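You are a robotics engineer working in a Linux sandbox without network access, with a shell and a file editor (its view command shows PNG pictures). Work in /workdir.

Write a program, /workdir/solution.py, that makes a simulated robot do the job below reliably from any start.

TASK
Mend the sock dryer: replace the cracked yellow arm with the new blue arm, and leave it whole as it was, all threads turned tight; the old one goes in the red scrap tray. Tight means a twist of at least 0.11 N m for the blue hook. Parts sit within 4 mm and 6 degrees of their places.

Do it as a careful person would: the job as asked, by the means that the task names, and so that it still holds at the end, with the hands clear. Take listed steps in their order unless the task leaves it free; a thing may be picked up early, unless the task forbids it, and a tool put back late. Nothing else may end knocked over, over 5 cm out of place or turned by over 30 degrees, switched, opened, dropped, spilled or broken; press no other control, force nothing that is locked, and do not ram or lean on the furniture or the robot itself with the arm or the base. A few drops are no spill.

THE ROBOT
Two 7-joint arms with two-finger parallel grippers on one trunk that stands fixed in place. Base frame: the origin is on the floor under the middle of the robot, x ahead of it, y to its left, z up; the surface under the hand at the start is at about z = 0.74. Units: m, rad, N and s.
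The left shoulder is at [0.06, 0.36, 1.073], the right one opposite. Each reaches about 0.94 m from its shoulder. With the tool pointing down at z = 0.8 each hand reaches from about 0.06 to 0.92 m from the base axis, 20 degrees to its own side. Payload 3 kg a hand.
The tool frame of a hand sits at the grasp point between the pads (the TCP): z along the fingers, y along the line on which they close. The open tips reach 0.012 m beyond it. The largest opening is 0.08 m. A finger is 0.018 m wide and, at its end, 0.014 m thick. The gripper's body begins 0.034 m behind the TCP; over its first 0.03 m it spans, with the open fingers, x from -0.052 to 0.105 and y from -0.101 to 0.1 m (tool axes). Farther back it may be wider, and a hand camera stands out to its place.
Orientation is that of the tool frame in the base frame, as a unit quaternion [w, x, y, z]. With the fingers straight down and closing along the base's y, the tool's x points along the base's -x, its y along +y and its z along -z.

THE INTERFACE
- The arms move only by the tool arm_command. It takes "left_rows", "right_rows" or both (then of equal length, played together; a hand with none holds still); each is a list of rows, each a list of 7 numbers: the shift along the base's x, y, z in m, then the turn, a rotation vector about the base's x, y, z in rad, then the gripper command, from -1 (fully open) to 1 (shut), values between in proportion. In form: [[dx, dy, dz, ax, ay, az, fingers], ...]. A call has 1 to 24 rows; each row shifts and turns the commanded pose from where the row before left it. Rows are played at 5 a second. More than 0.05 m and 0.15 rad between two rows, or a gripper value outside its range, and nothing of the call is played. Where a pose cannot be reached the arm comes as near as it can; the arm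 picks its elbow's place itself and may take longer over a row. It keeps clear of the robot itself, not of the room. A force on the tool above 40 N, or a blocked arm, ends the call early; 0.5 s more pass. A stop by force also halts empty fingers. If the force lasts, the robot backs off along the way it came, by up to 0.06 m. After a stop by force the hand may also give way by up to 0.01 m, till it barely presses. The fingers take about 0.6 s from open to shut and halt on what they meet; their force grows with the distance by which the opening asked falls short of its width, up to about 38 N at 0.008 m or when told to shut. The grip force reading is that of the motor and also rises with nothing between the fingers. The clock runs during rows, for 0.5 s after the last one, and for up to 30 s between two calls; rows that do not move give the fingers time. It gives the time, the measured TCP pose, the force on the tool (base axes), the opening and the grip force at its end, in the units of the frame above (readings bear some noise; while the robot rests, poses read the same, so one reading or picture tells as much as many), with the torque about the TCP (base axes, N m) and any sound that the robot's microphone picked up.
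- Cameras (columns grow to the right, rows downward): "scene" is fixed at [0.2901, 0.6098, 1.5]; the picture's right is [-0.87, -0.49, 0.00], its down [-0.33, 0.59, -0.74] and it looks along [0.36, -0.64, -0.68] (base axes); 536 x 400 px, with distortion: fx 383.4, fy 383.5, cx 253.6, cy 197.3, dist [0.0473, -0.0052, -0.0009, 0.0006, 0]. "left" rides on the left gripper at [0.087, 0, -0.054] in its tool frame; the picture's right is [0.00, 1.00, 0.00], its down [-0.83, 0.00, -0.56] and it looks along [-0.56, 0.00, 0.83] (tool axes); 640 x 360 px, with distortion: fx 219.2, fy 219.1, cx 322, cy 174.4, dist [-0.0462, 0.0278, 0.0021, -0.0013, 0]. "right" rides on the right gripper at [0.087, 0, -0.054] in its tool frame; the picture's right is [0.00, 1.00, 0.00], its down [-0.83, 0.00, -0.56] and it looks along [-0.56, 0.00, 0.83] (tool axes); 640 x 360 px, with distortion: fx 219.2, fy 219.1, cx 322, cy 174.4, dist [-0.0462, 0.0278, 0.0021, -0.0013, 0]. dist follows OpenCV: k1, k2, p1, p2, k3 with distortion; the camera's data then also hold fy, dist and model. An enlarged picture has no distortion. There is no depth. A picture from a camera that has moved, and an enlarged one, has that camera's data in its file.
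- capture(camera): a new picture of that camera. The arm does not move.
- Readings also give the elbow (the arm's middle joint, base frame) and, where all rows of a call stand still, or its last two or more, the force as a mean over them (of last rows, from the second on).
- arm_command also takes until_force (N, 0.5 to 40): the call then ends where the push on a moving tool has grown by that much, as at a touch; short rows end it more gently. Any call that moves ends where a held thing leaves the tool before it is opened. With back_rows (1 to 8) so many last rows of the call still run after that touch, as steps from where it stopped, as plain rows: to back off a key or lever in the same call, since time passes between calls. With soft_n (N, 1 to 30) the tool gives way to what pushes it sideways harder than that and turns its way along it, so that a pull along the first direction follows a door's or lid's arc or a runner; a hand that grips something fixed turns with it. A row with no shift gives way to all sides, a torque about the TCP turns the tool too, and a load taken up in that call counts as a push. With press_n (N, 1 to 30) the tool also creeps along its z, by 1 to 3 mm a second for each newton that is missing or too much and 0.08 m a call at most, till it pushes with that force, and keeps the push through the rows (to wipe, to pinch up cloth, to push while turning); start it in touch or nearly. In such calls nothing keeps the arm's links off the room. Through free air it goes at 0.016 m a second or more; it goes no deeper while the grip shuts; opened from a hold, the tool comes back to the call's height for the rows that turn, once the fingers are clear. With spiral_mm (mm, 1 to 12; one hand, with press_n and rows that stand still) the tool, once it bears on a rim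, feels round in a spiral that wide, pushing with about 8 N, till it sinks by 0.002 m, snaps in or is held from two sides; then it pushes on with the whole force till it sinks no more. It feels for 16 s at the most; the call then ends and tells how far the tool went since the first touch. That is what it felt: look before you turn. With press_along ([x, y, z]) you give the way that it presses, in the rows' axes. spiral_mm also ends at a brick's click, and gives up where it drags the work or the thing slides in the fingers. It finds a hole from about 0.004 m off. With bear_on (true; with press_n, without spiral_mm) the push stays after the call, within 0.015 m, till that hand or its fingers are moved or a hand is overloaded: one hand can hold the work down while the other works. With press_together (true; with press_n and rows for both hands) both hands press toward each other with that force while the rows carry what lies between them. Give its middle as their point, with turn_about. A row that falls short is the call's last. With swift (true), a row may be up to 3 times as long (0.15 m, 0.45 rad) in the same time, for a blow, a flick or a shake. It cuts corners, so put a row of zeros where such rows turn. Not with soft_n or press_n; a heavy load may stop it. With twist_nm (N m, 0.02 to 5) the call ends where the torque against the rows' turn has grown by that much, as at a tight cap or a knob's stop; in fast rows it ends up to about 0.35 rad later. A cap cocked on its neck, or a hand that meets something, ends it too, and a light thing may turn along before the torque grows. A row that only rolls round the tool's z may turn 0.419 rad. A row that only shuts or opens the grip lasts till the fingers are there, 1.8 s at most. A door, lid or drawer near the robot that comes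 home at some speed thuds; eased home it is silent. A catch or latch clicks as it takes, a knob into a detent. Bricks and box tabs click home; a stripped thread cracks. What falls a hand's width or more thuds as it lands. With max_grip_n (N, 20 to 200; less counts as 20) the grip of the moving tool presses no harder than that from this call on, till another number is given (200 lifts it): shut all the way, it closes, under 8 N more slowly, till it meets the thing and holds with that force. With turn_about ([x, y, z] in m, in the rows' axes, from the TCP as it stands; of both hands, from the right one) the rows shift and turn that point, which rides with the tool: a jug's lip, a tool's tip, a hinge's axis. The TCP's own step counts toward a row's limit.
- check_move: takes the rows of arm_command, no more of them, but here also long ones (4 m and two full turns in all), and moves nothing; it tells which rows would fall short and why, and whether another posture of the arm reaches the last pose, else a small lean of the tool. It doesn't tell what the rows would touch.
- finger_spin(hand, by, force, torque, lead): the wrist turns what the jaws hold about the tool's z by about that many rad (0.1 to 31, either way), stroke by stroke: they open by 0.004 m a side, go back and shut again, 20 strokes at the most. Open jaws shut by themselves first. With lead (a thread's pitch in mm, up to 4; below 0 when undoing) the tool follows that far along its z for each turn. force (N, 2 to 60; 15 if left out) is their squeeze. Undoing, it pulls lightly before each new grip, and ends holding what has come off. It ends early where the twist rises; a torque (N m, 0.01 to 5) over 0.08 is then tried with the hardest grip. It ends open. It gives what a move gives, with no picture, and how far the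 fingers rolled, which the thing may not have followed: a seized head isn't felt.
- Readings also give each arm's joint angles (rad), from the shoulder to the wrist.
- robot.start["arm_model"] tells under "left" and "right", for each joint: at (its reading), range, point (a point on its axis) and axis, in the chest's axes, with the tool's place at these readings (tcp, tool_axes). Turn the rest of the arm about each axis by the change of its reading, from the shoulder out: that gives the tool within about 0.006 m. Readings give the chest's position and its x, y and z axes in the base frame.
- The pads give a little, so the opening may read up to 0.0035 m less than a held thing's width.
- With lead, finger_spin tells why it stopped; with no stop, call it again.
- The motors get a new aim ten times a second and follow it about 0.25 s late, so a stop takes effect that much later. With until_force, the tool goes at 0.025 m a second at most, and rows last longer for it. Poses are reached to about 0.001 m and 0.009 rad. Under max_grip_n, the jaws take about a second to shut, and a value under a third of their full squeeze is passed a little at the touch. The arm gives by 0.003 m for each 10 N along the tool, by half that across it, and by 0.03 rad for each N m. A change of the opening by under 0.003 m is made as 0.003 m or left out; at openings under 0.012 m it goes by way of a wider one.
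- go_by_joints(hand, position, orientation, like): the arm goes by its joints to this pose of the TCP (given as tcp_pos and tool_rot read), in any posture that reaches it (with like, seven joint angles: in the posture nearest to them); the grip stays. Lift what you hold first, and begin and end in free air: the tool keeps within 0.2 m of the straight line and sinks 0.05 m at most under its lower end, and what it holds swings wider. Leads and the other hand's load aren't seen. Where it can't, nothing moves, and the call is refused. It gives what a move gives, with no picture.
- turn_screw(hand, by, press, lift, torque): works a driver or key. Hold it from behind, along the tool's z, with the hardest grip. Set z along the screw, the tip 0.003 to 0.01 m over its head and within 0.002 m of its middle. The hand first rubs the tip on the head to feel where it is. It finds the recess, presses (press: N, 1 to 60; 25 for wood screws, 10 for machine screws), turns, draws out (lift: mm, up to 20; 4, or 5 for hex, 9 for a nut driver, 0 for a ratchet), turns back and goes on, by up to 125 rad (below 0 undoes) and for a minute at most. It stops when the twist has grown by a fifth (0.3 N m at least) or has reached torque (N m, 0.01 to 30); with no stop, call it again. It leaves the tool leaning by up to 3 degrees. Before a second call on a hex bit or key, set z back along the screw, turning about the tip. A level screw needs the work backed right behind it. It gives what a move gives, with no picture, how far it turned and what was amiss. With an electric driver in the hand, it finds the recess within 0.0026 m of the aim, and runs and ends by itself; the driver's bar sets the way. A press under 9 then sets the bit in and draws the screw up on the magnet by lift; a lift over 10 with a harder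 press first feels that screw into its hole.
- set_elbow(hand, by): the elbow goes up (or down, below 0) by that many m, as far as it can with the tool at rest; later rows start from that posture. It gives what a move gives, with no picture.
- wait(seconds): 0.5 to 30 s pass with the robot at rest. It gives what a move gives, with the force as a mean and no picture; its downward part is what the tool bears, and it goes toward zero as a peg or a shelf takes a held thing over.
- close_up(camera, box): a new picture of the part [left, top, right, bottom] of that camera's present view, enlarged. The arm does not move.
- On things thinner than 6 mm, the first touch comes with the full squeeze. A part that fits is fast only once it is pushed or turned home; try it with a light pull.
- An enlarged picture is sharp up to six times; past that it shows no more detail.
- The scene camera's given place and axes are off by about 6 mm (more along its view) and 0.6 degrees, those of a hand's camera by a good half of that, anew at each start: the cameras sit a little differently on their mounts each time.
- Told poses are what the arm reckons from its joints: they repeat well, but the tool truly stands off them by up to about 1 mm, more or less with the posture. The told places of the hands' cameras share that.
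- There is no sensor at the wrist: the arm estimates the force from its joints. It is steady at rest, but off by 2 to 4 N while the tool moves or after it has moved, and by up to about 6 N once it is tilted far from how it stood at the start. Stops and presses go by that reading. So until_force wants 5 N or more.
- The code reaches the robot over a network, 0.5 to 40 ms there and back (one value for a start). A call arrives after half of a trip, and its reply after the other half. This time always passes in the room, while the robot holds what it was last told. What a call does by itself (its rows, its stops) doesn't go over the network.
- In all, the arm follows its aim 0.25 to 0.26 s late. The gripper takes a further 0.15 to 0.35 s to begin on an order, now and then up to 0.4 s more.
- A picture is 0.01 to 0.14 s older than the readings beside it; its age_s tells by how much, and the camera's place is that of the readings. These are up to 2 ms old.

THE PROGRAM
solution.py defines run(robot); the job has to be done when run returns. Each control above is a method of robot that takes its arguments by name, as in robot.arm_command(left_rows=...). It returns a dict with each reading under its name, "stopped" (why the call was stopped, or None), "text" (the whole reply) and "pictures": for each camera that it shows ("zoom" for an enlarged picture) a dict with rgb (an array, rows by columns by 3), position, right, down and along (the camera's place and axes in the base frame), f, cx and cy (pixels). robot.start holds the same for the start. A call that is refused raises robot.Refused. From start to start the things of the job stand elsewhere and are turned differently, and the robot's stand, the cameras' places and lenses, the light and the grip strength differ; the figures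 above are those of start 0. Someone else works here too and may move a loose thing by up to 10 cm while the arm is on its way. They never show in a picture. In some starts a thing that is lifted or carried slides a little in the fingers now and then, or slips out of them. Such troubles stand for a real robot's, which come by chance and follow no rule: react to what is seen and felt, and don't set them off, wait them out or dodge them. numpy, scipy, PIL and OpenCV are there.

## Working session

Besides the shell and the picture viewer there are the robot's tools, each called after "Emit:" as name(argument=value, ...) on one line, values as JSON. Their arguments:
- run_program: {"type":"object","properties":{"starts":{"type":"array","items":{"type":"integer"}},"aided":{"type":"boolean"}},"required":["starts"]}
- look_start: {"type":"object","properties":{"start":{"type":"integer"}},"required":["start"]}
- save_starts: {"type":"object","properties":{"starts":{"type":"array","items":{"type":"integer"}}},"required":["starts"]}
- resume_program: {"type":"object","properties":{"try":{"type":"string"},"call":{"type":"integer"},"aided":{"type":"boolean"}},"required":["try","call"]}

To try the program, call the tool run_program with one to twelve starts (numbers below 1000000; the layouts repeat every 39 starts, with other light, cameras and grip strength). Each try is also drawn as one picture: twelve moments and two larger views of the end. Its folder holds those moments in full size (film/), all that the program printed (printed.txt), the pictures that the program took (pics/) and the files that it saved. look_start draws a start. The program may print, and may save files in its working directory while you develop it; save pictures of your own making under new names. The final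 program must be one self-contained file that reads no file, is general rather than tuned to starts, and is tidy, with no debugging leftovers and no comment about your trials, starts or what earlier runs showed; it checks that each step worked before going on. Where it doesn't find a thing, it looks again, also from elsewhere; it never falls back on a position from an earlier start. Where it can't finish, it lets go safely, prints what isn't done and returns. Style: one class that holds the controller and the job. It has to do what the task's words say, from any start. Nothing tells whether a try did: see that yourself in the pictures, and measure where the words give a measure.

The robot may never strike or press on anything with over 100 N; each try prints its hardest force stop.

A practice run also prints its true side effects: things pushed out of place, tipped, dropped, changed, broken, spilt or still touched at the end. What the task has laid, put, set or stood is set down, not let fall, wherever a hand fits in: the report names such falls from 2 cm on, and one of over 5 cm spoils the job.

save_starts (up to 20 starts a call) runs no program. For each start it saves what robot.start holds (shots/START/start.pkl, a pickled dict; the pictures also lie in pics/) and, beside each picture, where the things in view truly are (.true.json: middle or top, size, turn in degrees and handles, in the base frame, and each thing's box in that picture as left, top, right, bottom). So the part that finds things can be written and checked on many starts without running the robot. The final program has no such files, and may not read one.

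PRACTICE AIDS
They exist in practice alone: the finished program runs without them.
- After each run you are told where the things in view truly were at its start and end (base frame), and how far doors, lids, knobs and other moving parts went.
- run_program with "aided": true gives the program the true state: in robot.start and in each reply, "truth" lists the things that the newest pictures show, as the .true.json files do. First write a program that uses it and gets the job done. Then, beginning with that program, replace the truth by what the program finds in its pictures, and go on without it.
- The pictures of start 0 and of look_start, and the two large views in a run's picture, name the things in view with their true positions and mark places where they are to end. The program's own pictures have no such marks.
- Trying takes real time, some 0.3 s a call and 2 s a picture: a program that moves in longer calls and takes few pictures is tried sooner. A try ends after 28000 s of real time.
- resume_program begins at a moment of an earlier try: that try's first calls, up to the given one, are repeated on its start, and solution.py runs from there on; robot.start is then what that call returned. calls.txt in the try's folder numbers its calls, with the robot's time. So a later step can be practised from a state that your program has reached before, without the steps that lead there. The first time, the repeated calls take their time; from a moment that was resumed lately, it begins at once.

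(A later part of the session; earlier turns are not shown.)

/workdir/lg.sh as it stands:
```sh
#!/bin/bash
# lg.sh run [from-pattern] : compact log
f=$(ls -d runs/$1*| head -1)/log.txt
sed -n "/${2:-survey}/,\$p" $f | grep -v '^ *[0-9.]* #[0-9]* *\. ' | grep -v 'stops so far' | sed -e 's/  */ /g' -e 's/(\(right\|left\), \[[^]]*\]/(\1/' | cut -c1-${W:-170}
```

```bash
cd /workdir && grep -B7 -A4 REFUSED runs/045_start6/log.txt | cut -c1-200 | head -40; grep -B7 -A7 REFUSED runs/045_start13/log.txt | cut -c1-200 | tail -30; ls runs/045_start{13,7,6}/state*
```

```text
 517.6 #348           TRUTH blue arm [0.649, -0.663, 0.836] -150.0 23
 517.6 #348        < examine() = ([722.4 -622.8 834.5 | -149.7 -23.2 0.2], 1.0000) 
 517.6 #348        grip change(tool frame) [0.2 -0.2 0.4 | 0.1 -0.0 -0.1] now [722.4 -622.8 834.5 | -149.7 -23.2 0.2]
 517.6 #349        > put_down(right, [631.0 -624.5 740.2 | -150.0 0.0 0.0])
 519.6 #352          STOP stopped in row 13 (right hand): the force on the tool changed by as much as was asked; the
 522.8 #353          STOP stopped in row 2 (right hand): the force on the tool changed by as much as was asked; the 
 523.8 #353          < feel(right, [658.3 -659.9 781.6 | -147.9 -49.0 175.7], 5) = 0.0062 tcp [657.7 -660.3 787.8 | 31.4 49.1 3.7] F[-0.4, 0.3, -1.6] M[-0.09, 0.15, 0.07] op 0.0099
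 525.2 #355          REFUSED arm_command row 1 steps farther than a row can; nothing moved
 525.2 #355          ! tip_over Refused('row 1 steps farther than a row can; nothing moved')
 525.2 #355        ! put_down Refused('row 1 steps farther than a row can; nothing moved')
 525.2 #355      ! put_aside Refused('row 1 steps farther than a row can; nothing moved')
 525.2 #355    ! fetch Refused('row 1 steps farther than a row can; nothing moved')
 506.8 #322         TRUTH blue arm [0.814, -0.457, 0.834] -90.0 22
 506.8 #322      < examine() = ([814.5 -373.4 832.0 | -90.0 -23.5 0.0], 1.0000) 
 506.8 #322      grip change(tool frame) [0.3 -0.4 0.3 | 0.0 0.1 -0.0] now [814.5 -373.4 832.0 | -90.0 -23.5 0.0]
 506.8 #323      > put_down(right, [768.6 -453.7 738.8 | -90.0 0.0 0.0])
 508.9 #326        STOP stopped in row 13 (right hand): the force on the tool changed by as much as was asked; the
 512.1 #327        STOP stopped in row 2 (right hand): the force on the tool changed by as much as was asked; the 
 513.1 #327        < feel(right, [813.1 -444.8 789.2 | -90.2 -43.0 -179.9], 5) = 0.0064 tcp [813.5 -444.6 795.6 | 89.8 43.0 0.0] F[0.4, 0.4, 1.5] M[-0.02, 0.34, 0.06] op 0.0099
 514.6 #329        REFUSED arm_command row 1 steps farther than a row can; nothing moved
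 514.6 #329        ! tip_over Refused('row 1 steps farther than a row can; nothing moved')
 514.6 #329      ! put_down Refused('row 1 steps farther than a row can; nothing moved')
 514.6 #329    ! put_aside Refused('row 1 steps farther than a row can; nothing moved')
 520.2 #331  cpu 10.753789908
runs/045_start13/state_119.pkl
runs/045_start13/state_130.pkl
runs/045_start13/state_165.pkl
runs/045_start13/state_198.pkl
runs/045_start13/state_26.pkl
runs/045_start6/state_120.pkl
runs/045_start6/state_148.pkl
runs/045_start6/state_185.pkl
runs/045_start6/state_204.pkl
runs/045_start6/state_26.pkl
runs/045_start6/state_396.pkl
runs/045_start6/state_413.pkl
runs/045_start6/state_534.pkl
runs/045_start7/state_108.pkl
runs/045_start7/state_116.pkl
runs/045_start7/state_131.pkl
runs/045_start7/state_139.pkl
runs/045_start7/state_173.pkl
runs/045_start7/state_229.pkl
runs/045_start7/state_246.pkl
runs/045_start7/state_26.pkl
runs/045_start7/state_355.pkl
runs/045_start7/state_392.pkl
```

```bash
cd /workdir && W=170 ./lg.sh 045_start20 "> fit_lid" | grep -v "settle\|closed\|grip change" | head -150
```

```text
 511.6 #322 > fit_lid(lid)
 511.6 #322 > fetch(lid, f, right)
 511.6 #322 < choose_grip() = (right, ([0.0 0.0 19.5 | 67.5 0.0 180.0], 0.0320)) 
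 511.6 #322 > pick_up(right, lid, ([0.0 0.0 19.5 | 67.5 0.0 180.0], 0.0320))
 517.5 #326 < examine() = ([527.3 -273.0 740.1 | -179.7 -0.2 0.3], 0.9727) 
 524.3 #333 < feel(right) = 0.0006 tcp [527.0 -272.4 759.6 | 67.7 0.3 0.1] F[-0.2, 0.2, 0.8] M[0.0, -0.17, -0.03] op 0.054
 528.6 #336 < feel(right, 15) = 0.0008 tcp [527.7 -272.3 774.3 | 67.7 0.3 0.1] F[-0.5, -0.2, -1.0] M[0.04, -0.06, -0.08] op 0.0311
 528.6 #336 < fetch = right 
 528.6 #336 > line_up(right, 0.0430)
 528.6 #337 TEXT ['heard: thud']
 534.3 #337 DROP lid row 15/27 at [-66.1 -94.1 106.3 | 163.3 0.3 -0.1] hub [ 0.68 -0.052]
 534.3 #337 ! line_up RuntimeError('the lid slipped out of the right hand')
 534.3 #337 ! fit_lid RuntimeError('the lid slipped out of the right hand')
 534.3 #337 > locate(right, lid)
 534.3 #337 > hunt(right, lid, [ 0.614 -0.1463 0.8547])
 540.6 #341 TRUTH hub lid [0.598, -0.166, 0.749] -72.0 0
 540.6 #341 TRUTH blue hook [0.617, -0.092, 0.75] 30.0 100
 545.3 #345 < recognise() = ([597.4 -169.5 740.4 | 1.8 0.3 0.0], 0.9246) 
 545.3 #345 < hunt = ([597.4 -169.5 740.4 | 1.8 0.3 0.0], 0.9246) 
 545.3 #345 < is_fitted() = False 
 545.3 #345 > fit_lid(lid)
 545.3 #345 > fetch(lid, f, right)
 545.3 #345 < choose_grip() = None 
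 545.3 #345 > rake_out(lid)
 545.3 #345 < choose_grip() = (left, ([110.0 7.0 -6.0 | 0.0 0.0 90.0], 0.0120)) 
 545.3 #345 < plan_stroke() = ([659.7 -281.4 818.4 | 105.0 0.0 0.0], [587.6 -353.6 818.4 | 105.0 0.0 0.0], [548.5 -236.0 739.6 | -173.8 -0.3 0.1]) 
 545.3 #345 > locate(left, old arm)
 557.6 #348 < glance() = ([753.3 290.4 749.9 | 175.7 0.2 90.0], 0.7303) 
 557.6 #348 > fetch(old arm, f, right)
 557.6 #348 < choose_grip() = (left, ([79.5 7.0 -55.0 | -90.0 90.0 0.0], 0.0120)) 
 557.6 #348 > pick_up(left, old arm, ([79.5 7.0 -55.0 | -90.0 90.0 0.0], 0.0120))
 564.3 #352 < examine() = ([753.4 288.9 750.8 | 175.1 0.5 90.3], 0.6894) 
 571.3 #359 < feel(left) = 0.0007 tcp [669.0 240.8 757.9 | 85.2 0.1 -0.5] F[0.9, -2.7, 4.1] M[0.19, 0.14, 0.11] op 0.0342
 575.9 #362 < feel(left) = 0.0008 tcp [669.0 250.8 759.4 | 85.2 0.5 -0.6] F[0.6, -0.4, 2.3] M[-0.03, 0.05, 0.07] op 0.0115
 577.6 #363 < feel(left, 15) = 0.0005 tcp [669.2 251.2 774.6 | 85.1 0.5 -0.6] F[-0.4, -0.5, 1.9] M[-0.02, -0.01, 0.03] op 0.0115
 577.6 #363 > hand_over(left, f)
 577.6 #364 TRUTH cracked yellow arm [0.672, 0.272, 0.766] 176.0 90
 577.6 #364 < examine() = ([752.9 300.0 766.8 | 175.4 0.4 90.5], 0.6292) 
 577.6 #366 < examine() = ([753.0 301.2 766.4 | 176.0 0.2 90.9], 0.6782) 
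 589.7 #370 TRUTH cracked yellow arm [0.509, 0.022, 0.975] -16.0 27
 589.7 #370 < examine() = ([430.6 28.5 1007.3 | -16.6 0.4 27.9], 0.5143) 
 589.7 #372 < examine() = ([430.4 18.2 1008.9 | -13.5 2.2 31.9], 0.4659) 
 594.3 #374 < examine() = ([430.4 27.9 1006.7 | -16.5 0.3 28.4], 0.7889) 
 594.3 #374 > pick_up(right, old arm, ([114.0 0.0 -7.0 | -0.0 0.0 180.0], 0.0100))
 597.0 #377 < examine() = ([430.4 28.0 1006.7 | -16.1 0.3 28.7], 0.8814) 
 600.9 #380 < feel(right) = 0.0010 tcp [540.5 0.5 999.8 | 163.8 -0.4 -28.9] F[-0.4, 0.5, -0.5] M[-0.17, -0.12, 0.14] op 0.0317
 606.8 #384 < let_go(left) = None tcp [528.8 79.8 983.9 | -108.4 -62.1 0.7] F[2.6, -0.8, 4.1] M[0.37, -0.19, -0.18] op 0.0275
 607.7 #385 < hand_over = True 
 612.2 #386 < fetch = right 
 612.2 #386 > draw_rake(right, lid)
 612.2 #386 < plan_stroke() = ([659.7 -281.4 818.4 | 105.0 0.0 0.0], [587.6 -353.6 818.4 | 105.0 0.0 0.0], [548.5 -236.0 739.6 | -173.8 -0.3 0.1]) 
 625.1 #390 TRUTH cracked yellow arm [0.641, -0.206, 0.883] 105.0 1
 625.1 #390 < examine() = ([660.7 -282.3 916.3 | 105.2 -0.6 0.1], 0.6262) 
 625.1 #391 TRUTH cracked yellow arm [0.64, -0.206, 0.883] 105.0 1
 625.1 #392 < examine() = ([660.1 -282.4 915.7 | 105.1 -0.7 -0.7], 0.7064) 
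 635.6 #400 < feel(right, 6) = 0.0009 tcp [630.7 -171.4 811.7 | -75.2 -0.7 -0.7] F[0.5, -0.2, 0.3] M[-0.12, -0.02, -0.05] op 0.0101
 642.2 #402 < feel(right, 7) = 0.0024 tcp [557.6 -240.7 813.6 | -75.0 -0.5 -1.0] F[0.4, 1.2, -0.5] M[-0.14, -0.02, 0.15] op 0.0101
 648.3 #404 < feel(right, 15) = 0.0009 tcp [557.6 -241.2 904.4 | -75.2 -0.5 -1.2] F[1.1, -0.8, -0.6] M[-0.09, 0.15, -0.04] op 0.0101
 648.3 #404 < draw_rake = True 
 648.3 #404 > locate(right, lid)
 652.9 #407 TRUTH hub lid [0.551, -0.233, 0.749] -66.0 0
 652.9 #407 TRUTH cracked yellow arm [0.56, -0.335, 0.963] -166.0 1
 652.9 #407 < glance() = ([549.6 -235.4 739.4 | -173.7 -0.4 0.1], 0.9091) 
 652.9 #407 < choose_grip() = (right, ([0.0 0.0 19.5 | 45.0 0.0 180.0], 0.0320)) 
 652.9 #407 > scrap(old arm)
 652.9 #407 > fetch(old arm, f, left)
 652.9 #407 > hand_over(right, f)
 652.9 #408 < examine() = ([635.8 -316.6 995.8 | -165.6 -0.6 -0.8], 0.8774) 
 652.9 #408 < hand_over = False 
 652.9 #408 > put_aside(right, left)
 652.9 #408 < free_place() = [517.4 132.7 739.4 | -120.0 0.0 0.0] 
 662.1 #412 TRUTH cracked yellow arm [0.554, 0.107, 0.831] -120.0 23
 662.1 #412 < examine() = ([596.8 180.2 832.4 | -120.0 -23.4 0.3], 0.8491) 
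 662.1 #413 > put_down(right)
 666.0 #416 STOP stopped in row 12 (right hand): the force on the tool changed by as much as was asked; the
 668.9 #417 STOP stopped in row 3 (right hand): the force on the tool changed by as much as was asked; the 
 670.1 #417 < feel(right, 5) = 0.0089 tcp [542.8 86.7 812.0 | 60.2 22.9 -0.5] F[1.1, 1.1, 0.3] M[0.03, -0.03, 0.0] op 0.0101
 671.4 #419 STOP stopped in row 21 (right hand): the force on the tool changed by as much as was asked; the
 678.4 #420 < tip_over(right) = None tcp [485.5 120.7 839.2 | 59.7 0.1 -0.5] F[0.8, 0.4, -0.6] M[-0.09, 0.19, -0.13] op 0.0279
 678.4 #420 > locate(left, old arm)
 685.1 #424 TRUTH cracked yellow arm [0.549, 0.111, 0.745] -125.0 90
 685.1 #424 < glance() = ([568.7 194.0 744.4 | -127.2 0.0 90.0], 0.5176) 
 685.1 #424 < choose_grip() = (left, ([45.0 7.0 -6.0 | -180.0 0.0 -90.0], 0.0120)) 
 685.1 #424 > pick_up(left, old arm, ([45.0 7.0 -6.0 | -180.0 0.0 -90.0], 0.0120))
 691.8 #428 < examine() = ([564.8 195.7 743.1 | -125.1 -0.1 90.0], 0.6194) 
 698.6 #435 < feel(left) = 0.0022 tcp [544.1 156.0 752.2 | -125.0 -0.1 0.1] F[-2.2, -2.1, 7.3] M[0.34, 0.07, 0.08] op 0.0336
 702.8 #438 < feel(left) = 0.0020 tcp [551.3 162.4 752.3 | -125.0 -0.1 0.1] F[-0.1, 0.6, 3.0] M[-0.11, -0.05, 0.08] op 0.0107
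 704.5 #439 < feel(left, 15) = 0.0003 tcp [551.4 162.5 767.6 | -125.0 -0.2 0.2] F[-0.5, 0.2, 0.1] M[-0.03, 0.04, 0.02] op 0.0105
 704.5 #439 < fetch = left 
 711.6 #443 TRUTH cracked yellow arm [0.676, 0.291, 0.81] 0.0 90
 711.6 #443 < examine() = ([597.5 255.9 809.2 | -0.1 -0.7 90.2], 0.7702) 
 711.6 #444 < glance() = ([675.5 288.7 742.5 | 0.1 0.2 0.9], 0.7956) 
 711.6 #444 > put_down(left)
 713.9 #447 STOP stopped in row 13 (left hand): the force on the tool changed by as much as was asked; the 
 717.0 #448 STOP stopped in row 2 (left hand): the force on the tool changed by as much as was asked; the c
 718.0 #448 < feel(left, 5) = 0.0077 tcp [640.8 262.3 756.6 | -0.1 0.3 0.1] F[0.2, 2.1, 5.1] M[-0.17, -0.1, 0.1] op 0.0105
 721.0 #450 < let_go(left) = None tcp [641.2 262.8 806.3 | -0.1 0.9 -0.0] F[0.9, 0.7, 2.9] M[-0.1, 0.19, -0.09] op 0.0267
 721.0 #450 > locate(left, old arm)
 723.7 #453 TRUTH cracked yellow arm [0.675, 0.291, 0.749] 0.0 90
 723.7 #453 < glance() = ([598.3 255.7 748.0 | -0.0 -0.4 90.2], 0.7126) 
 723.7 #453 > locate(left, tray)
 723.7 #454 < glance() = ([674.7 290.7 743.0 | 0.1 0.1 0.7], 0.7477) 
 723.7 #454 < is_scrapped() = True 
 723.7 #454 > locate(right, lid)
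 729.4 #457 < glance() = ([550.5 -235.2 739.3 | -173.9 -0.6 0.2], 1.0000) 
 729.4 #457 < choose_grip() = (right, ([0.0 0.0 19.5 | 45.0 0.0 180.0], 0.0320)) 
 729.4 #457 > pick_up(right, lid, ([0.0 0.0 19.5 | 45.0 0.0 180.0], 0.0320))
 734.8 #461 < examine() = ([550.8 -234.4 740.3 | -173.8 -0.3 0.3], 0.9890) 
 738.9 #464 < feel(right) = 0.0006 tcp [550.5 -234.7 760.0 | 51.2 0.4 -0.2] F[1.4, 0.9, -0.7] M[-0.09, 0.16, 0.04] op 0.054
 743.7 #467 < feel(right, 15) = 0.0010 tcp [550.7 -234.8 775.6 | 51.1 0.4 -0.2] F[1.4, 0.3, -1.4] M[-0.12, 0.21, -0.02] op 0.0307
 743.7 #467 < fetch = right 
 743.7 #467 > line_up(right, 0.0430)
 750.7 #471 TRUTH hub lid [0.68, -0.051, 0.891] -102.0 1
 750.7 #471 < examine() = ([680.3 -51.5 882.1 | 149.9 -0.1 -0.2], 0.7732) 
 751.6 #473 TRUTH hub lid [0.68, -0.052, 0.884] -101.0 0
 751.6 #473 < measure_dryer() = [679.9 -51.7 820.4 | 150.4 -0.0 0.0] 
 755.3 #478 > let_down(right)
 755.3 #479 STOP stopped in row 14 (right hand): the force on the tool changed by as much as was asked; the
 758.9 #480 STOP stopped in row 1 (right hand): the force on the tool changed by as much as was asked; the 
 760.0 #480 < feel(right, 6) = 0.0037 tcp [679.4 -51.6 841.2 | 15.3 -0.5 -0.1] F[0.2, 0.4, -0.4] M[-0.02, -0.07, 0.24] op 0.0307
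 763.1 #482 < let_go(right) = None tcp [679.3 -51.6 890.8 | 15.3 -0.5 -0.1] F[-0.3, 0.0, -1.3] M[-0.12, -0.09, 0.11] op 0.0466
 763.1 #482 > locate(right, lid)
 765.7 #485 TRUTH hub lid [0.68, -0.051, 0.83] -101.0 0
 765.7 #485 < glance() = ([679.5 -53.4 821.1 | 150.3 0.3 -0.2], 0.8824) 
 765.7 #486 < examine() = ([679.7 -52.7 821.3 | 150.3 0.1 0.3], 0.9355) 
 765.7 #486 < is_fitted() = True 
 765.7 #486 > locate(right, hook)
 767.3 #488 < glance() = ([594.4 -59.7 756.6 | -149.5 -0.4 -99.0], 0.9767) 
 767.3 #488 < is_fitted() = False 
 767.3 #488 > fit_hook(hook)
 767.3 #488 > fetch(hook, f, right)
 767.3 #488 < choose_grip() = None 
 767.3 #488 > rake_out(hook)
 767.3 #488 < choose_grip() = (left, ([144.0 4.0 -55.0 | -90.0 90.0 0.0], 0.0120)) 
 767.3 #488 < plan_stroke() = ([605.2 -281.4 812.4 | 75.0 0.0 0.0], [590.3 -245.4 812.4 | 75.0 0.0 0.0], [580.9 -41.9 756.7 | -162.1 -0.4 -99.0]) 
 767.3 #488 > locate(left, old arm)
 775.8 #491 < glance() = ([596.4 256.4 750.8 | -0.2 -0.3 90.1], 0.7176) 
 775.8 #491 > fetch(old arm, f, left)
 775.8 #491 < choose_grip() = (left, ([79.5 7.0 -55.0 | -90.0 90.0 0.0], 0.0120)) 
 775.8 #491 > pick_up(left, old arm, ([79.5 7.0 -55.0 | -90.0 90.0 0.0], 0.0120))
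 782.7 #495 < examine() = ([597.6 257.1 749.6 | 0.0 -0.1 90.1], 0.3908) 
 786.7 #498 < feel(left) = 0.0007 tcp [675.6 310.6 757.7 | -90.3 0.1 0.2] F[0.9, -0.5, 0.9] M[-0.18, 0.1, 0.04] op 0.0336
 791.2 #501 < feel(left, 15) = 0.0004 tcp [675.6 311.4 772.7 | -90.3 0.1 0.2] F[0.2, 0.4, 1.5] M[-0.14, 0.05, 0.02] op 0.0118
 791.2 #501 > hand_over(left, f)
 791.2 #502 TRUTH cracked yellow arm [0.674, 0.291, 0.764] 1.0 90
 791.2 #502 < examine() = ([596.0 256.2 763.7 | -0.1 -0.2 90.1], 0.4181) 
 791.2 #504 < examine() = ([595.6 257.4 773.9 | -0.3 3.4 89.5], 0.4828) 
 799.1 #508 TRUTH cracked yellow arm [0.509, 0.021, 0.973] -17.0 28
 799.1 #508 < examine() = ([430.6 28.0 1005.8 | -17.3 0.8 27.7], 0.4655) 
 799.1 #510 < examine() = ([429.8 20.7 1005.1 | -15.0 1.6 31.1], 0.4813) 
```

```bash
cd /workdir && W=170 ./lg.sh 045_start20 "799.1 #510" | grep -v "settle\|closed\|grip change\|examine\|as much as was asked" | head -130
```

```text
 804.5 #512 > pick_up(right, old arm, ([114.0 0.0 -7.0 | -0.0 0.0 180.0], 0.0100))
 813.9 #522 < feel(right) = 0.0004 tcp [540.5 -2.4 997.7 | 162.7 -1.0 -27.7] F[0.6, -0.3, -0.9] M[-0.14, -0.03, 0.21] op 0.0315
 820.0 #526 < let_go(left) = None tcp [529.6 80.3 983.0 | -107.4 -62.4 -0.1] F[3.2, -0.8, 4.3] M[0.4, -0.13, -0.33] op 0.0277
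 820.9 #527 < hand_over = True 
 824.5 #528 > hand_over(right, f)
 824.5 #529 TRUTH cracked yellow arm [0.509, 0.022, 0.974] -17.0 28
 824.5 #529 < hand_over = False 
 824.5 #529 > put_aside(right, left)
 824.5 #529 < free_place() = [517.4 132.7 739.4 | -120.0 0.0 0.0] 
 831.4 #532 TRUTH cracked yellow arm [0.553, 0.107, 0.831] -120.0 23
 831.4 #533 > put_down(right)
 839.5 #537 < feel(right, 5) = 0.0089 tcp [543.1 86.7 812.9 | 59.9 22.9 -0.2] F[1.5, -0.5, -0.1] M[0.23, 0.1, -0.16] op 0.0101
 848.2 #540 < tip_over(right) = None tcp [483.8 122.4 838.9 | 60.1 0.2 -0.6] F[1.0, -0.3, -2.3] M[-0.13, 0.17, -0.04] op 0.0279
 848.2 #540 > locate(left, old arm)
 854.9 #544 TRUTH cracked yellow arm [0.545, 0.114, 0.745] -127.0 90
 854.9 #544 < glance() = ([568.1 196.2 744.4 | -129.5 0.0 90.0], 0.5227) 
 854.9 #544 < choose_grip() = (left, ([45.0 7.0 -6.0 | -180.0 0.0 -90.0], 0.0120)) 
 854.9 #544 > pick_up(left, old arm, ([45.0 7.0 -6.0 | -180.0 0.0 -90.0], 0.0120))
 868.6 #555 < feel(left) = 0.0022 tcp [542.8 157.6 752.1 | -127.0 0.1 0.1] F[-1.3, -0.5, 7.8] M[-0.24, 0.05, 0.09] op 0.0336
 873.2 #558 < feel(left) = 0.0019 tcp [536.6 165.1 752.4 | -126.9 0.0 0.0] F[1.8, -3.5, 4.9] M[0.01, 0.24, 0.06] op 0.0105
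 874.9 #559 < feel(left, 15) = 0.0015 tcp [536.0 166.3 766.7 | -127.0 0.0 0.0] F[0.6, -0.1, 1.6] M[-0.02, 0.14, -0.06] op 0.0105
 874.9 #559 > hand_over(left, f)
 874.9 #560 TRUTH cracked yellow arm [0.538, 0.121, 0.76] -127.0 90
 874.9 #562 < hand_over = False 
 874.9 #562 > put_aside(left, left)
 874.9 #562 < free_place() = [537.4 117.7 739.4 | -150.0 0.0 0.0] 
 880.1 #565 TRUTH cracked yellow arm [0.538, 0.117, 0.805] -150.0 90
 880.1 #567 TRUTH cracked yellow arm [0.539, 0.117, 0.805] -150.0 90
 880.1 #568 > put_down(left)
 888.2 #572 < feel(left, 5) = 0.0071 tcp [553.8 158.7 752.5 | -149.5 1.2 0.1] F[-0.1, -0.5, 0.6] M[0.05, 0.05, 0.06] op 0.0105
 891.2 #574 < let_go(left) = None tcp [552.5 159.1 802.3 | -149.5 1.6 0.3] F[-0.1, -0.3, 1.8] M[-0.1, 0.05, -0.08] op 0.0267
 891.2 #574 > locate(left, old arm)
 896.8 #577 TRUTH cracked yellow arm [0.539, 0.116, 0.745] -150.0 90
 896.8 #577 < glance() = ([590.2 183.7 743.5 | -149.5 -0.0 89.9], 0.4889) 
 896.8 #577 < choose_grip() = (left, ([45.0 7.0 -6.0 | -180.0 0.0 -90.0], 0.0120)) 
 896.8 #577 > pick_up(left, old arm, ([45.0 7.0 -6.0 | -180.0 0.0 -90.0], 0.0120))
 911.7 #589 < feel(left) = 0.0026 tcp [552.8 158.3 752.2 | -149.7 0.1 0.0] F[1.1, 2.4, 9.4] M[-0.14, 0.22, 0.03] op 0.0334
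 916.5 #592 < feel(left, 15) = 0.0033 tcp [552.3 157.0 764.3 | -149.7 0.2 -0.3] F[-0.4, -1.0, 0.2] M[0.01, 0.03, 0.06] op 0.0105
 916.5 #592 > hand_over(left, f)
 916.5 #593 TRUTH cracked yellow arm [0.539, 0.116, 0.757] -150.0 90
 916.5 #595 < hand_over = False 
 916.5 #595 > put_aside(left, left)
 916.5 #595 < free_place() = [537.4 117.7 739.4 | -150.0 0.0 0.0] 
 921.5 #598 TRUTH cracked yellow arm [0.538, 0.118, 0.805] -150.0 90
 921.5 #601 TRUTH cracked yellow arm [0.538, 0.118, 0.806] -150.0 90
 921.5 #601 > put_down(left)
 929.7 #605 < feel(left, 5) = 0.0070 tcp [551.9 158.8 752.7 | -149.7 1.7 0.1] F[-0.1, -0.8, 6.8] M[-0.23, 0.53, -0.04] op 0.0105
 933.2 #607 < let_go(left) = None tcp [550.5 157.7 802.2 | -149.7 1.7 0.1] F[0.0, -1.0, 2.5] M[-0.06, -0.01, 0.02] op 0.0267
 933.2 #607 > locate(left, old arm)
 938.7 #610 TRUTH cracked yellow arm [0.538, 0.117, 0.745] -150.0 90
 938.7 #610 < glance() = ([589.6 184.2 743.5 | -149.7 0.0 90.0], 0.4778) 
 938.7 #610 < choose_grip() = (left, ([45.0 7.0 -6.0 | -180.0 0.0 -90.0], 0.0120)) 
 938.7 #610 > pick_up(left, old arm, ([45.0 7.0 -6.0 | -180.0 0.0 -90.0], 0.0120))
 949.2 #616 < feel(left) = 0.0021 tcp [552.8 159.2 752.3 | -149.6 -0.1 -0.0] F[-0.8, 0.3, 7.6] M[-0.19, 0.05, 0.14] op 0.0336
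 949.2 #617 STOP stopped in row 1 (left hand): the force on the tool passed its limit at 40 N (the readings
 953.5 #619 < feel(left, 15) = 0.0007 tcp [552.6 159.5 766.9 | -149.6 -0.1 -0.0] F[-1.3, -0.3, 1.3] M[-0.1, -0.11, -0.03] op 0.0105
 953.5 #619 > hand_over(left, f)
 953.5 #620 TRUTH cracked yellow arm [0.538, 0.117, 0.76] -150.0 90
 953.5 #622 < hand_over = False 
 953.5 #622 > put_aside(left, left)
 953.5 #622 < free_place() = [537.4 117.7 739.4 | -150.0 0.0 0.0] 
 958.4 #625 TRUTH cracked yellow arm [0.539, 0.118, 0.805] -150.0 89
 958.4 #628 > put_down(left)
 967.7 #633 < feel(left, 5) = 0.0070 tcp [553.4 159.4 752.6 | -150.0 0.9 -0.7] F[-0.7, -0.2, 3.8] M[0.05, -0.12, 0.07] op 0.0107
 970.8 #635 < let_go(left) = None tcp [553.0 158.4 802.7 | -150.0 1.6 -1.0] F[0.6, -0.2, 1.1] M[-0.14, 0.18, -0.06] op 0.0267
 970.8 #635 > locate(left, old arm)
 976.3 #638 TRUTH cracked yellow arm [0.538, 0.117, 0.745] -150.0 90
 976.3 #638 < glance() = ([590.2 183.2 743.4 | -150.2 -0.3 90.1], 0.5444) 
 976.3 #638 < choose_grip() = (left, ([45.0 7.0 -6.0 | -180.0 0.0 -90.0], 0.0120)) 
 976.3 #638 > pick_up(left, old arm, ([45.0 7.0 -6.0 | -180.0 0.0 -90.0], 0.0120))
 989.0 #646 < feel(left) = 0.0032 tcp [552.0 158.1 752.4 | -150.3 0.4 -0.0] F[2.0, -0.6, 3.5] M[-0.11, 0.26, 0.0] op 0.0336
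 993.7 #649 < feel(left, 15) = 0.0004 tcp [552.3 158.6 767.1 | -150.0 0.0 -0.1] F[0.0, -0.2, 1.5] M[-0.03, 0.03, -0.03] op 0.0105
 993.7 #649 > hand_over(left, f)
 993.7 #650 TRUTH cracked yellow arm [0.538, 0.117, 0.76] -150.0 90
 993.7 #652 < hand_over = False 
 993.7 #652 > put_aside(left, left)
 993.7 #652 < free_place() = [537.4 117.7 739.4 | -150.0 0.0 0.0] 
 998.8 #655 TRUTH cracked yellow arm [0.538, 0.118, 0.805] -150.0 90
 998.8 #658 > put_down(left)
1007.0 #662 < feel(left, 5) = 0.0068 tcp [552.6 158.4 752.5 | -149.7 1.2 0.1] F[2.3, -0.5, 4.6] M[-0.31, 0.74, 0.05] op 0.0105
1010.0 #664 < let_go(left) = None tcp [551.1 157.9 802.2 | -149.7 1.3 0.1] F[-1.4, 0.4, 1.5] M[-0.13, -0.04, -0.04] op 0.0267
1010.0 #664 > locate(left, old arm)
1015.6 #667 TRUTH cracked yellow arm [0.539, 0.117, 0.745] -150.0 90
1015.6 #667 < glance() = ([590.3 184.0 743.5 | -149.7 0.1 89.9], 0.5222) 
1015.6 #667 < choose_grip() = (left, ([45.0 7.0 -6.0 | -180.0 0.0 -90.0], 0.0120)) 
1015.6 #667 > pick_up(left, old arm, ([45.0 7.0 -6.0 | -180.0 0.0 -90.0], 0.0120))
1029.7 #678 < feel(left) = 0.0025 tcp [553.1 158.3 752.3 | -149.9 0.4 -0.0] F[1.2, -0.3, 6.5] M[-0.1, 0.27, 0.06] op 0.0336
1029.7 #679 STOP stopped in row 1 (left hand): the force on the tool passed its limit at 40 N (the readings
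1034.2 #681 < feel(left, 15) = 0.0003 tcp [553.0 158.4 767.3 | -149.6 0.3 -0.2] F[1.2, 0.5, 2.8] M[-0.19, 0.26, -0.02] op 0.0107
1034.2 #681 > hand_over(left, f)
1034.2 #682 TRUTH cracked yellow arm [0.539, 0.116, 0.76] -150.0 90
1034.2 #684 < hand_over = False 
1034.2 #684 > put_aside(left, left)
1034.2 #684 < free_place() = [537.4 117.7 739.4 | -150.0 0.0 0.0] 
1039.2 #687 TRUTH cracked yellow arm [0.539, 0.117, 0.804] -149.0 92
1039.2 #688 > put_down(left)
1047.1 #692 < feel(left, 5) = 0.0097 tcp [552.8 159.1 754.2 | -149.2 2.6 1.0] F[1.3, 0.3, 3.0] M[-0.12, 0.27, 0.01] op 0.0105
1050.1 #694 < let_go(left) = None tcp [550.1 159.2 804.1 | -149.7 2.7 1.0] F[0.1, -1.0, 2.7] M[-0.04, 0.14, 0.06] op 0.0267
1050.1 #694 > locate(left, old arm)
1055.7 #697 TRUTH cracked yellow arm [0.539, 0.117, 0.745] -150.0 90
1055.7 #697 < glance() = ([589.3 184.3 746.3 | -149.8 0.1 89.8], 0.5543) 
1055.7 #697 < choose_grip() = (left, ([45.0 7.0 -6.0 | -180.0 0.0 -90.0], 0.0120)) 
1055.7 #697 > pick_up(left, old arm, ([45.0 7.0 -6.0 | -180.0 0.0 -90.0], 0.0120))
1070.9 #709 < feel(left) = 0.0022 tcp [553.4 159.2 752.3 | -150.2 0.0 0.0] F[-1.2, 1.8, 7.8] M[-0.3, 0.03, -0.01] op 0.0334
1070.9 #710 STOP stopped in row 1 (left hand): the force on the tool passed its limit at 40 N (the readings
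1075.2 #712 < feel(left, 15) = 0.0006 tcp [553.7 158.5 767.8 | -149.9 0.1 -0.2] F[1.8, -1.2, 1.0] M[0.0, 0.17, 0.03] op 0.0107
1075.2 #712 > hand_over(left, f)
1075.2 #713 TRUTH cracked yellow arm [0.539, 0.116, 0.76] -150.0 90
1075.2 #715 < hand_over = False 
1075.2 #715 > put_aside(left, left)
1075.2 #715 < free_place() = [537.4 117.7 739.4 | -150.0 0.0 0.0] 
1080.2 #718 TRUTH cracked yellow arm [0.539, 0.117, 0.806] -150.0 90
1080.2 #719 TRUTH cracked yellow arm [0.539, 0.118, 0.805] -150.0 90
1080.2 #720 TRUTH cracked yellow arm [0.539, 0.118, 0.806] -150.0 90
1080.2 #721 > put_down(left)
1089.3 #726 < feel(left, 5) = 0.0069 tcp [552.2 159.2 752.4 | -149.9 0.7 -0.0] F[0.4, -0.7, 2.8] M[-0.04, 0.09, 0.08] op 0.0105
1092.4 #728 < let_go(left) = None tcp [551.6 158.9 802.1 | -149.9 1.2 0.1] F[0.8, 0.2, 1.8] M[-0.08, 0.14, 0.02] op 0.0267
1092.4 #728 > locate(left, old arm)
1097.9 #731 TRUTH cracked yellow arm [0.538, 0.117, 0.745] -150.0 90
1097.9 #731 < glance() = ([589.9 184.5 743.2 | -150.0 -0.3 89.9], 0.4556) 
1097.9 #731 ! fetch RuntimeError('the old arm could not be taken the right way')
1097.9 #731 > locate(left, old arm)
1098.8 #733 < glance() = ([588.7 184.6 744.8 | -149.9 -0.2 89.9], 0.5275) 
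1098.8 #733 > locate(left, tray)
1100.9 #735 < glance() = ([674.9 290.9 742.5 | 0.1 0.0 0.6], 0.7568) 
1100.9 #735 < is_scrapped() = False 
1100.9 #735 > scrap(old arm)
1100.9 #735 > fetch(old arm, f, left)
1100.9 #735 < choose_grip() = (left, ([45.0 7.0 -6.0 | -180.0 0.0 -90.0], 0.0120)) 
1100.9 #735 > pick_up(left, old arm, ([45.0 7.0 -6.0 | -180.0 0.0 -90.0], 0.0120))
```

```bash
cd /workdir && for s in 12 7; do grep -B8 -A3 "over 40\|above 40\|40 N" runs/045_start$s/log.txt | sed -e 's/  */ /g' | cut -c1-200; echo ----; done; W=170 ./lg.sh 045_start12 "DROP hook" | grep -v "settle\|closed\|as much as was asked" | head -60
```

```text
 557.6 #354 < turn_hook(right, -2.4094, 0.1400) = None tcp [720.7 -145.0 916.8 | -28.8 -0.3 0.1] F[-5.8, -5.3, 4.2] M[0.08, -0.39, -0.02] op 0.0081
 559.5 #356 < is_fast(right) = True tcp [720.7 -144.9 916.8 | -28.9 -0.3 0.1] F[-6.7, -5.5, 4.0] M[0.11, -0.4, 0.01] op 0.0081
 559.5 #356 > screw_on(right)
 568.4 #361 closed 0.0078
 568.4 #361 < regrip(right, 3.1416) = None tcp [720.5 -145.2 917.5 | 150.6 -0.2 0.4] F[-0.4, -1.7, -1.4] M[-0.13, 0.11, -0.11] op 0.0078
 573.5 #362 < turn_hook(right, -3.0989, 0.1400) = None tcp [739.8 -155.1 916.7 | -26.8 -0.2 0.3] F[-5.2, -2.0, 1.6] M[0.27, -0.28, -0.05] op 0.0081
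 582.1 #367 closed 0.0078
 582.1 #367 < regrip(right, 3.1416) = None tcp [740.4 -155.6 917.1 | 152.7 -0.4 -0.0] F[0.0, -1.0, 0.7] M[-0.28, 0.07, -0.14] op 0.0078
 582.1 #368 STOP stopped in row 23 (right hand): the force on the tool passed its limit at 40 N (the readin
 588.8 #368 < turn_hook(right, -3.1416, 0.1400) = stopped in row 23 (right hand): the force on the tool passed its limit at 40 N (the readings are from after the stop); the commanded pose is now the m
 588.8 #368 > tighten(right)
 589.6 #369 < twist(right, 1) = -0.0900 tcp [719.5 -145.8 915.4 | -23.2 -0.1 0.2] F[-1.4, -1.5, 2.0] M[0.13, -0.12, -0.09] op 0.0081
 590.5 #370 < turn_hook(right, -0.0350, 0.0200) = None tcp [719.6 -145.4 915.3 | -25.2 -0.1 0.1] F[-0.7, -1.5, 1.6] M[0.18, -0.04, -0.05] op 0.0081
----
 31.2 #28 < glance() = ([680.2 50.0 837.8 | 90.3 -0.1 0.2], 0.9344) 
 31.2 #28 > take_off(hook)
 31.2 #28 > fetch(hook, f, left)
 31.2 #28 < choose_grip() = (left, ([11.0 0.0 75.0 | -0.0 0.0 180.0], 0.0080)) 
 31.2 #28 > pick_up(left, hook, ([11.0 0.0 75.0 | -0.0 0.0 180.0], 0.0080))
 35.4 #31 < examine() = ([680.2 50.3 838.2 | 90.3 -0.2 -0.1], 0.9209) 
 39.6 #37 < settle(left, [680.1 61.0 943.2 | 90.3 -0.2 179.9]) = None tcp [680.4 61.2 943.4 | -89.7 -0.2 -0.1] F[-0.6, -0.6, 0.1] M[0.23, -0.14, 0.09] op 0.0299
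 42.1 #38 < feel(left, [680.1 61.1 913.2 | 90.3 -0.2 179.9]) = 0.0009 tcp [679.9 60.6 912.5 | -89.7 0.2 0.2] F[-0.3, -0.8, 2.5] M[0.27, -0.07, 0.07] op 0.0299
 43.6 #40 STOP stopped in row 1 (left hand): the force on the tool passed its limit at 40 N (the readings
 44.6 #40 closed 0.008
 44.6 #40 < fetch = left 
 44.6 #40 > unscrew(left)
----
 499.1 #318 DROP hook row 9/23 at [-81.0 -112.4 107.1 | 68.3 -0.1 -0.0] hub [ 0.73 -0.15]
 499.1 #318 ! line_up RuntimeError('the hook slipped out of the right hand')
 499.1 #318 ! fit_hook RuntimeError('the hook slipped out of the right hand')
 499.1 #318 > locate(right, hook)
 499.1 #318 > hunt(right, hook, [ 0.6493 -0.2629 0.8891])
 505.4 #322 TRUTH blue hook [0.637, -0.281, 0.783] -119.0 0
 510.3 #326 < recognise() = ([638.5 -280.5 739.0 | -118.4 0.3 0.3], 0.7937) 
 510.3 #326 < hunt = ([638.5 -280.5 739.0 | -118.4 0.3 0.3], 0.7937) 
 510.3 #326 < is_fitted() = False 
 510.3 #326 > fit_hook(hook)
 510.3 #326 > fetch(hook, f, right)
 510.3 #326 < choose_grip() = (right, ([11.0 0.0 75.0 | -0.0 0.0 180.0], 0.0080)) 
 510.3 #326 > pick_up(right, hook, ([11.0 0.0 75.0 | -0.0 0.0 180.0], 0.0080))
 520.8 #330 < examine() = ([638.0 -280.4 740.4 | -118.8 0.1 0.0], 0.9216) 
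 524.2 #332 < feel(right) = 0.0001 tcp [632.5 -290.1 815.4 | 60.9 0.2 -0.1] F[0.1, 0.8, 2.6] M[-0.14, 0.0, 0.05] op 0.0302
 530.6 #335 < feel(right, 15) = 0.0004 tcp [632.5 -290.5 860.6 | 60.9 -0.4 -0.1] F[-1.1, 2.8, -0.2] M[-0.31, -0.1, -0.15] op 0.0076
 530.6 #335 < fetch = right 
 530.6 #335 > line_up(right, 0.0200)
 536.3 #338 TRUTH blue hook [0.73, -0.149, 0.924] 110.0 0
 536.3 #338 < examine() = ([730.3 -149.3 881.8 | 109.5 -0.3 -0.0], 0.8532) 
 536.3 #338 grip change(tool frame) [0.5 0.0 0.1 | 0.2 -0.0 -0.1] now [730.3 -149.3 881.8 | 109.5 -0.3 -0.0]
 537.1 #340 TRUTH blue hook [0.73, -0.15, 0.918] 110.0 0
 537.1 #340 < measure_dryer() = [730.1 -150.2 821.0 | 149.9 0.0 -0.0] 
 541.5 #346 > let_down(right)
 544.8 #348 < feel(right, 6) = 0.0033 tcp [726.1 -139.8 919.3 | -69.6 -0.3 0.4] F[-0.9, -0.1, 3.5] M[0.03, -0.17, 0.11] op 0.0076
 544.8 #348 > start_thread(right)
 553.5 #353 < regrip(right, 3.1416) = None tcp [733.6 -160.6 918.2 | 109.5 -0.3 0.4] F[-1.4, -1.1, 0.5] M[-0.02, 0.14, 0.02] op 0.0078
 557.6 #354 < turn_hook(right, -2.4094, 0.1400) = None tcp [720.7 -145.0 916.8 | -28.8 -0.3 0.1] F[-5.8, -5.3, 4.2] M[0.08, -0.39, -0.02] op 0.0081
 559.5 #356 < is_fast(right) = True tcp [720.7 -144.9 916.8 | -28.9 -0.3 0.1] F[-6.7, -5.5, 4.0] M[0.11, -0.4, 0.01] op 0.0081
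 559.5 #356 > screw_on(right)
 568.4 #361 < regrip(right, 3.1416) = None tcp [720.5 -145.2 917.5 | 150.6 -0.2 0.4] F[-0.4, -1.7, -1.4] M[-0.13, 0.11, -0.11] op 0.0078
 573.5 #362 < turn_hook(right, -3.0989, 0.1400) = None tcp [739.8 -155.1 916.7 | -26.8 -0.2 0.3] F[-5.2, -2.0, 1.6] M[0.27, -0.28, -0.05] op 0.0081
 582.1 #367 < regrip(right, 3.1416) = None tcp [740.4 -155.6 917.1 | 152.7 -0.4 -0.0] F[0.0, -1.0, 0.7] M[-0.28, 0.07, -0.14] op 0.0078
 582.1 #368 STOP stopped in row 23 (right hand): the force on the tool passed its limit at 40 N (the readin
 588.8 #368 < turn_hook(right, -3.1416, 0.1400) = stopped in row 23 (right hand): the force on the tool passed its limit at 40 N (the readings are from after the stop); t
 588.8 #368 > tighten(right)
 589.6 #369 < twist(right, 1) = -0.0900 tcp [719.5 -145.8 915.4 | -23.2 -0.1 0.2] F[-1.4, -1.5, 2.0] M[0.13, -0.12, -0.09] op 0.0081
 590.5 #370 < turn_hook(right, -0.0350, 0.0200) = None tcp [719.6 -145.4 915.3 | -25.2 -0.1 0.1] F[-0.7, -1.5, 1.6] M[0.18, -0.04, -0.05] op 0.0081
 591.2 #371 < twist(right, 1) = -0.0500 tcp [719.6 -145.4 915.3 | -25.2 -0.1 0.1] F[-0.4, -0.9, 1.6] M[0.17, -0.03, -0.05] op 0.0081
 592.2 #372 < turn_hook(right, -0.0350, 0.0200) = None tcp [719.7 -145.1 915.5 | -27.0 -0.1 0.2] F[0.4, -1.6, 1.6] M[0.16, 0.05, 0.0] op 0.0081
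 592.9 #373 < twist(right, 1) = 0.0200 tcp [719.7 -145.1 915.5 | -27.0 -0.1 0.2] F[0.5, -1.4, 1.6] M[0.18, 0.04, 0.02] op 0.0081
 593.8 #374 < turn_hook(right, -0.0350, 0.0200) = None tcp [719.9 -144.7 915.5 | -29.0 -0.1 0.1] F[0.0, -0.3, 2.6] M[0.04, -0.05, 0.0] op 0.0081
 594.6 #375 < twist(right, 1) = -0.0100 tcp [720.0 -144.7 915.5 | -29.0 -0.1 0.1] F[-0.2, -0.6, 2.5] M[0.04, -0.03, -0.01] op 0.0081
 595.5 #376 < turn_hook(right, -0.0350, 0.0200) = None tcp [720.0 -144.3 915.5 | -31.0 -0.1 0.1] F[-0.6, 0.2, 2.0] M[-0.08, -0.09, -0.03] op 0.0081
 596.2 #377 < twist(right, 1) = -0.0400 tcp [720.0 -144.3 915.4 | -31.0 -0.1 0.1] F[-0.6, 0.0, 2.0] M[-0.06, -0.09, -0.04] op 0.0081
 597.2 #378 < turn_hook(right, -0.0350, 0.0200) = None tcp [720.2 -144.0 915.4 | -33.0 -0.1 0.1] F[-2.0, -0.9, 2.2] M[0.06, -0.25, -0.03] op 0.0081
 597.9 #379 < twist(right, 1) = -0.0400 tcp [720.2 -144.0 915.4 | -33.0 -0.1 0.1] F[-1.8, -1.1, 2.0] M[0.05, -0.25, -0.04] op 0.0081
 598.8 #380 < turn_hook(right, -0.0350, 0.0200) = None tcp [720.3 -143.6 915.4 | -35.0 -0.0 0.3] F[-1.7, -1.1, 0.5] M[0.03, -0.31, -0.01] op 0.0081
 599.6 #381 < twist(right, 1) = -0.0100 tcp [720.3 -143.6 915.4 | -35.0 -0.1 0.3] F[-1.8, -0.9, 0.5] M[0.03, -0.31, -0.01] op 0.0081
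 600.5 #382 < turn_hook(right, -0.0350, 0.0200) = None tcp [720.5 -143.3 915.4 | -36.8 -0.1 0.1] F[-1.3, -1.4, 0.8] M[0.03, -0.17, -0.05] op 0.0081
 601.2 #383 < twist(right, 1) = -0.0500 tcp [720.5 -143.3 915.4 | -36.8 -0.1 0.1] F[-1.4, -1.2, 0.8] M[0.04, -0.17, -0.05] op 0.0081
 601.2 #383 < tighten = False 
 610.3 #388 < regrip(right, 3.1416) = None tcp [721.4 -143.9 916.7 | 143.2 -0.0 0.7] F[0.3, -0.6, 1.5] M[-0.36, 0.15, -0.02] op 0.0076
 615.2 #389 < turn_hook(right, -2.9683, 0.1400) = None tcp [739.7 -155.2 916.5 | -27.1 -0.1 0.5] F[-3.0, -0.2, -0.6] M[0.01, -0.11, -0.1] op 0.0076
 624.0 #394 < regrip(right, 3.1416) = None tcp [740.2 -155.7 916.0 | 152.6 -0.5 0.2] F[-1.2, -1.8, -0.7] M[0.0, 0.02, -0.07] op 0.0076
 629.1 #395 < turn_hook(right, -3.1416, 0.1400) = None tcp [719.9 -144.9 915.4 | -28.1 -0.4 0.2] F[-5.1, -0.7, 0.8] M[0.14, -0.27, -0.02] op 0.0078
 638.0 #400 < regrip(right, 3.1416) = None tcp [720.4 -144.7 915.9 | 151.4 0.1 0.2] F[-3.1, -2.2, 0.8] M[-0.14, -0.25, 0.0] op 0.0073
 643.2 #401 < turn_hook(right, -3.1127, 0.1400) = None tcp [740.1 -155.5 915.6 | -26.7 0.0 0.1] F[-3.7, 1.8, -0.2] M[-0.21, -0.07, 0.04] op 0.0073
 651.6 #406 < regrip(right, 3.1416) = None tcp [739.7 -155.4 914.8 | 153.1 0.2 0.2] F[0.2, 1.0, 0.2] M[-0.24, 0.06, -0.06] op 0.0078
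 656.3 #407 < turn_hook(right, -2.7668, 0.1400) = None tcp [719.3 -149.1 913.9 | -6.0 0.0 0.5] F[-3.7, -2.5, -0.8] M[0.32, -0.22, -0.02] op 0.0078
```

```bash
cd /workdir && cat ed.py && cat /tmp/h.py /tmp/c.py && cat off.py
```

```text
class Ed:
    def __init__(s,p='src/main.py'): s.p=p; s.s=open(p).read()
    def rep(s,a,b,n=1):
        assert s.s.count(a)==n,(s.s.count(a),a)
        s.s=s.s.replace(a,b)
    def fn(s,name,text):
        """replace a method"""
        import re
        a=s.s.index(f'    def {name}(')
        m=re.compile(r'\n\n(    def |    @|    # ---|\ndef )').search(s.s,a)
        s.s=s.s[:a]+text.strip('\n')+s.s[m.start():]
    def save(s): open(s.p,'w').write(s.s)
import sys; sys.path.insert(0,'/tmp')
from r import *
for run in ('032_start0','032_start15','032_start13'):
  for name in ('lid','hook','old arm','new arm'):
    j,hub=setup(run)
    j.pose['old arm']=frame(hub+(.07,.33,-.072),(0,0,np.pi))@frame(turn=(np.pi/2,0,0))
    j.pose['hook']=frame(hub+(-.155,-.215,-.081)); j.pose['lid']=frame(hub+(-.16,-.13,-.081)); j.pose['new arm']=j.dryer['right']@j.slot(0,j.ARM_SAG)
    j.pose.pop(name)
    og=j.other_grips(name)
    grips=[j.top_grips(name)[0],og[-1],og[0]]+([(U(0,0,9,-90,55.6,0),.03),(U(0,0,9,90,55.6,0),.03),(U(0,0,9,-90,124,0),.03)] if name=='hook' else [])
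    out=[]
    for g in grips:
      for hand,user in (('right','right'),('right','left'),('left','right')):
        j.held={hand:(name,inv(g[0]))}; j.width[hand]=g[1]
        j.travel=lambda *a:None; j.look=lambda *a:None; j.note_table=lambda *a:None
        t0=time.process_time()
        try: p=j.free_place(hand,user); out.append('%.0f,%.0f'%tuple((p[:2,3]-hub[:2])*1e3))
        except RuntimeError: out.append('NONE')
        if time.process_time()-t0>2: out[-1]+='(%.0fs)'%(time.process_time()-t0)
      out.append('|')
    print(run[4:],name,*out)
import sys; sys.path.insert(0,'/tmp')
import warnings; warnings.simplefilter('ignore')
from r import *
def trial(a):
    run,name,seed=a
    j,hub=setup(run); rng=np.random.default_rng(seed)
    j.pose['old arm']=frame(hub+(.07,.33,-.072),(0,0,np.pi))@frame(turn=(np.pi/2,0,0))
    j.pose['hook']=frame(hub+(-.155,-.215,-.081)); j.pose['lid']=frame(hub+(-.157,.18,-.081))
    if name!='new arm': j.pose['new arm']=j.dryer['right']@j.slot(0,j.ARM_SAG)
    if name=='hook': j.pose['lid']=j.dryer['right']
    j.hook_seat=frame((0,0,.018),(0,0,np.radians(-60)))
    corners=np.vstack(j.pieces(name)); rel=j.relief('right',[name])
    for _ in range(500):
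        roll={'lid':np.pi,'hook':rng.choice([1.74,-1.74])}.get(name,rng.choice([1,-1])*np.pi/2)
        T=frame(turn=(0,0,rng.uniform(0,6.3)))@frame(turn=(roll,0,0))
        c=apply(T,corners); r=rng.uniform(.19,.3); an=np.radians(rng.uniform(100,280))
        T=frame(np.r_[hub[:2]+r*np.array([np.cos(an),np.sin(an)])-middle_of([c])[:2],j.table-c[:,2].min()])@T
        pts=apply(T,filling(j.pieces(name)))
        if j.sample(rel,j.cells(pts)).max()<j.table+.001 and pts[:,0].min()>hub[0]-.25: break
    j.pose[name]=T; seat=j.seat(name)
    def aim(hand,in_hand):
        tool=j.dryer[hand]@seat@inv(in_hand)
        return tool if tilt(tool@j.DOWN)<.35 and j.can_reach(hand,tool,raised(tool,.06)) else None
    t0=time.process_time(); ch=j.choose_grip(name,aim)
    d=f'{run[4:]} {name} at {((j.centred(name,T)[:2,3]-hub[:2])*1e3).round()} yaw {np.degrees(np.arctan2(*T[1::-1,0 if name!="hook" else 2])):.0f} roll {roll:.1f} try {_}'
    if not ch: print(d,'none'); return name,'none'
    if name=='lid':
        j.pose.pop(name); j.held={ch[0]:(name,inv(ch[1][0]))}; j.width[ch[0]]=.075
        j.travel=lambda *a:None; j.look=lambda *a:None; j.note_table=lambda *a:None
        try: j.free_place(ch[0],j.hub_hand()); return name,'ok'
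        except RuntimeError: return name,'noplace'
    m=j.meeting(ch[0],name,*ch[1],aim)
    if not m: print(d,'nomeet',ch[0],P(ch[1][0]))
    return name,('nomeet' if not m else 'direct' if aim(j.other(ch[0]),inv(m[1][0])) is not None else 'relay')
if __name__=='__main__':
    cv2.setNumThreads(1)
    from collections import Counter
    jobs=[(['032_start0','032_start15','032_start13'][k%3],nm,k) for nm in sys.argv[1].split(',') for k in range(int(sys.argv[2]))]
    with Pool(4) as p: print(sorted(Counter(p.map(trial,jobs)).items()))
"""offline helpers: a job object from a saved start, views from saved pictures"""
import pickle,sys,json,numpy as np,cv2,importlib
sys.path.insert(0,'src')
from main import *
np.set_printoptions(precision=4,suppress=True,linewidth=200)
class R: pass
def P(T):
    return 'None' if T is None else f"[{T[0,3]*1e3:.1f} {T[1,3]*1e3:.1f} {T[2,3]*1e3:.1f} | {' '.join('%.1f'%v for v in Rotation.from_matrix(T[:3,:3]).as_euler('ZYX',degrees=True))}]"
def U(x,y,z,a,b,c): return frame(np.array([x,y,z])/1e3,Rotation.from_euler('ZYX',[a,b,c],degrees=True).as_matrix())
def job(s):
    r=R(); r.start=pickle.load(open(f'shots/{s}/start.pkl','rb')); return DryerRepair(r)
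def pic(path):
    p=json.load(open(path+'.json')); p['rgb']=cv2.imread(path+'.png')[...,::-1].copy(); return p
def draw(j,view,pose,pieces,hiders=(),k=1):
    im=np.clip(view['rgb'],0,255).astype(np.uint8).copy()
    im=cv2.resize(im,None,fx=k,fy=k,interpolation=cv2.INTER_CUBIC)
    T=inv(j.camera(view))@pose
    pts,_=j.outline(view,T,pieces,j.in_the_way(view,hiders))
    for u in j.pixels(view,apply(T,pts)): cv2.circle(im,tuple(int(v) for v in ((u+.5)*k-.5)*8),8,(0,255,0),-1,cv2.LINE_AA,3)
    return im[...,::-1]
import re,glob
def from_run(run):
    s=int(run.split('start')[1]); j=job(s)
    for h in ('right','left'): j.note(j.view(h,j.robot.start['pictures'][h]))
    for l in open(f'runs/{run}/log.txt'):
        m=re.search(r'mount (\w+) \[(.*?)\] dryer \[(.*?)\]',l)
        if m:
            f=lambda t:U(*[float(v) for v in t.replace('|',' ').split()])
            h=m[1]; j.mount[h]=j.told_mount[h]@f(m[2]); j.dryer[h]=f(m[3]); j.table=j.dryer[h][2,3]-j.HUB_HEIGHT; j.note_parts(j.dryer[h])
    return j
def wides(run):
    return [p[:-4] for p in sorted(glob.glob(f'runs/{run}/pics/*.png')) if ('left' in p or 'right' in p) and '000_' not in p]
```

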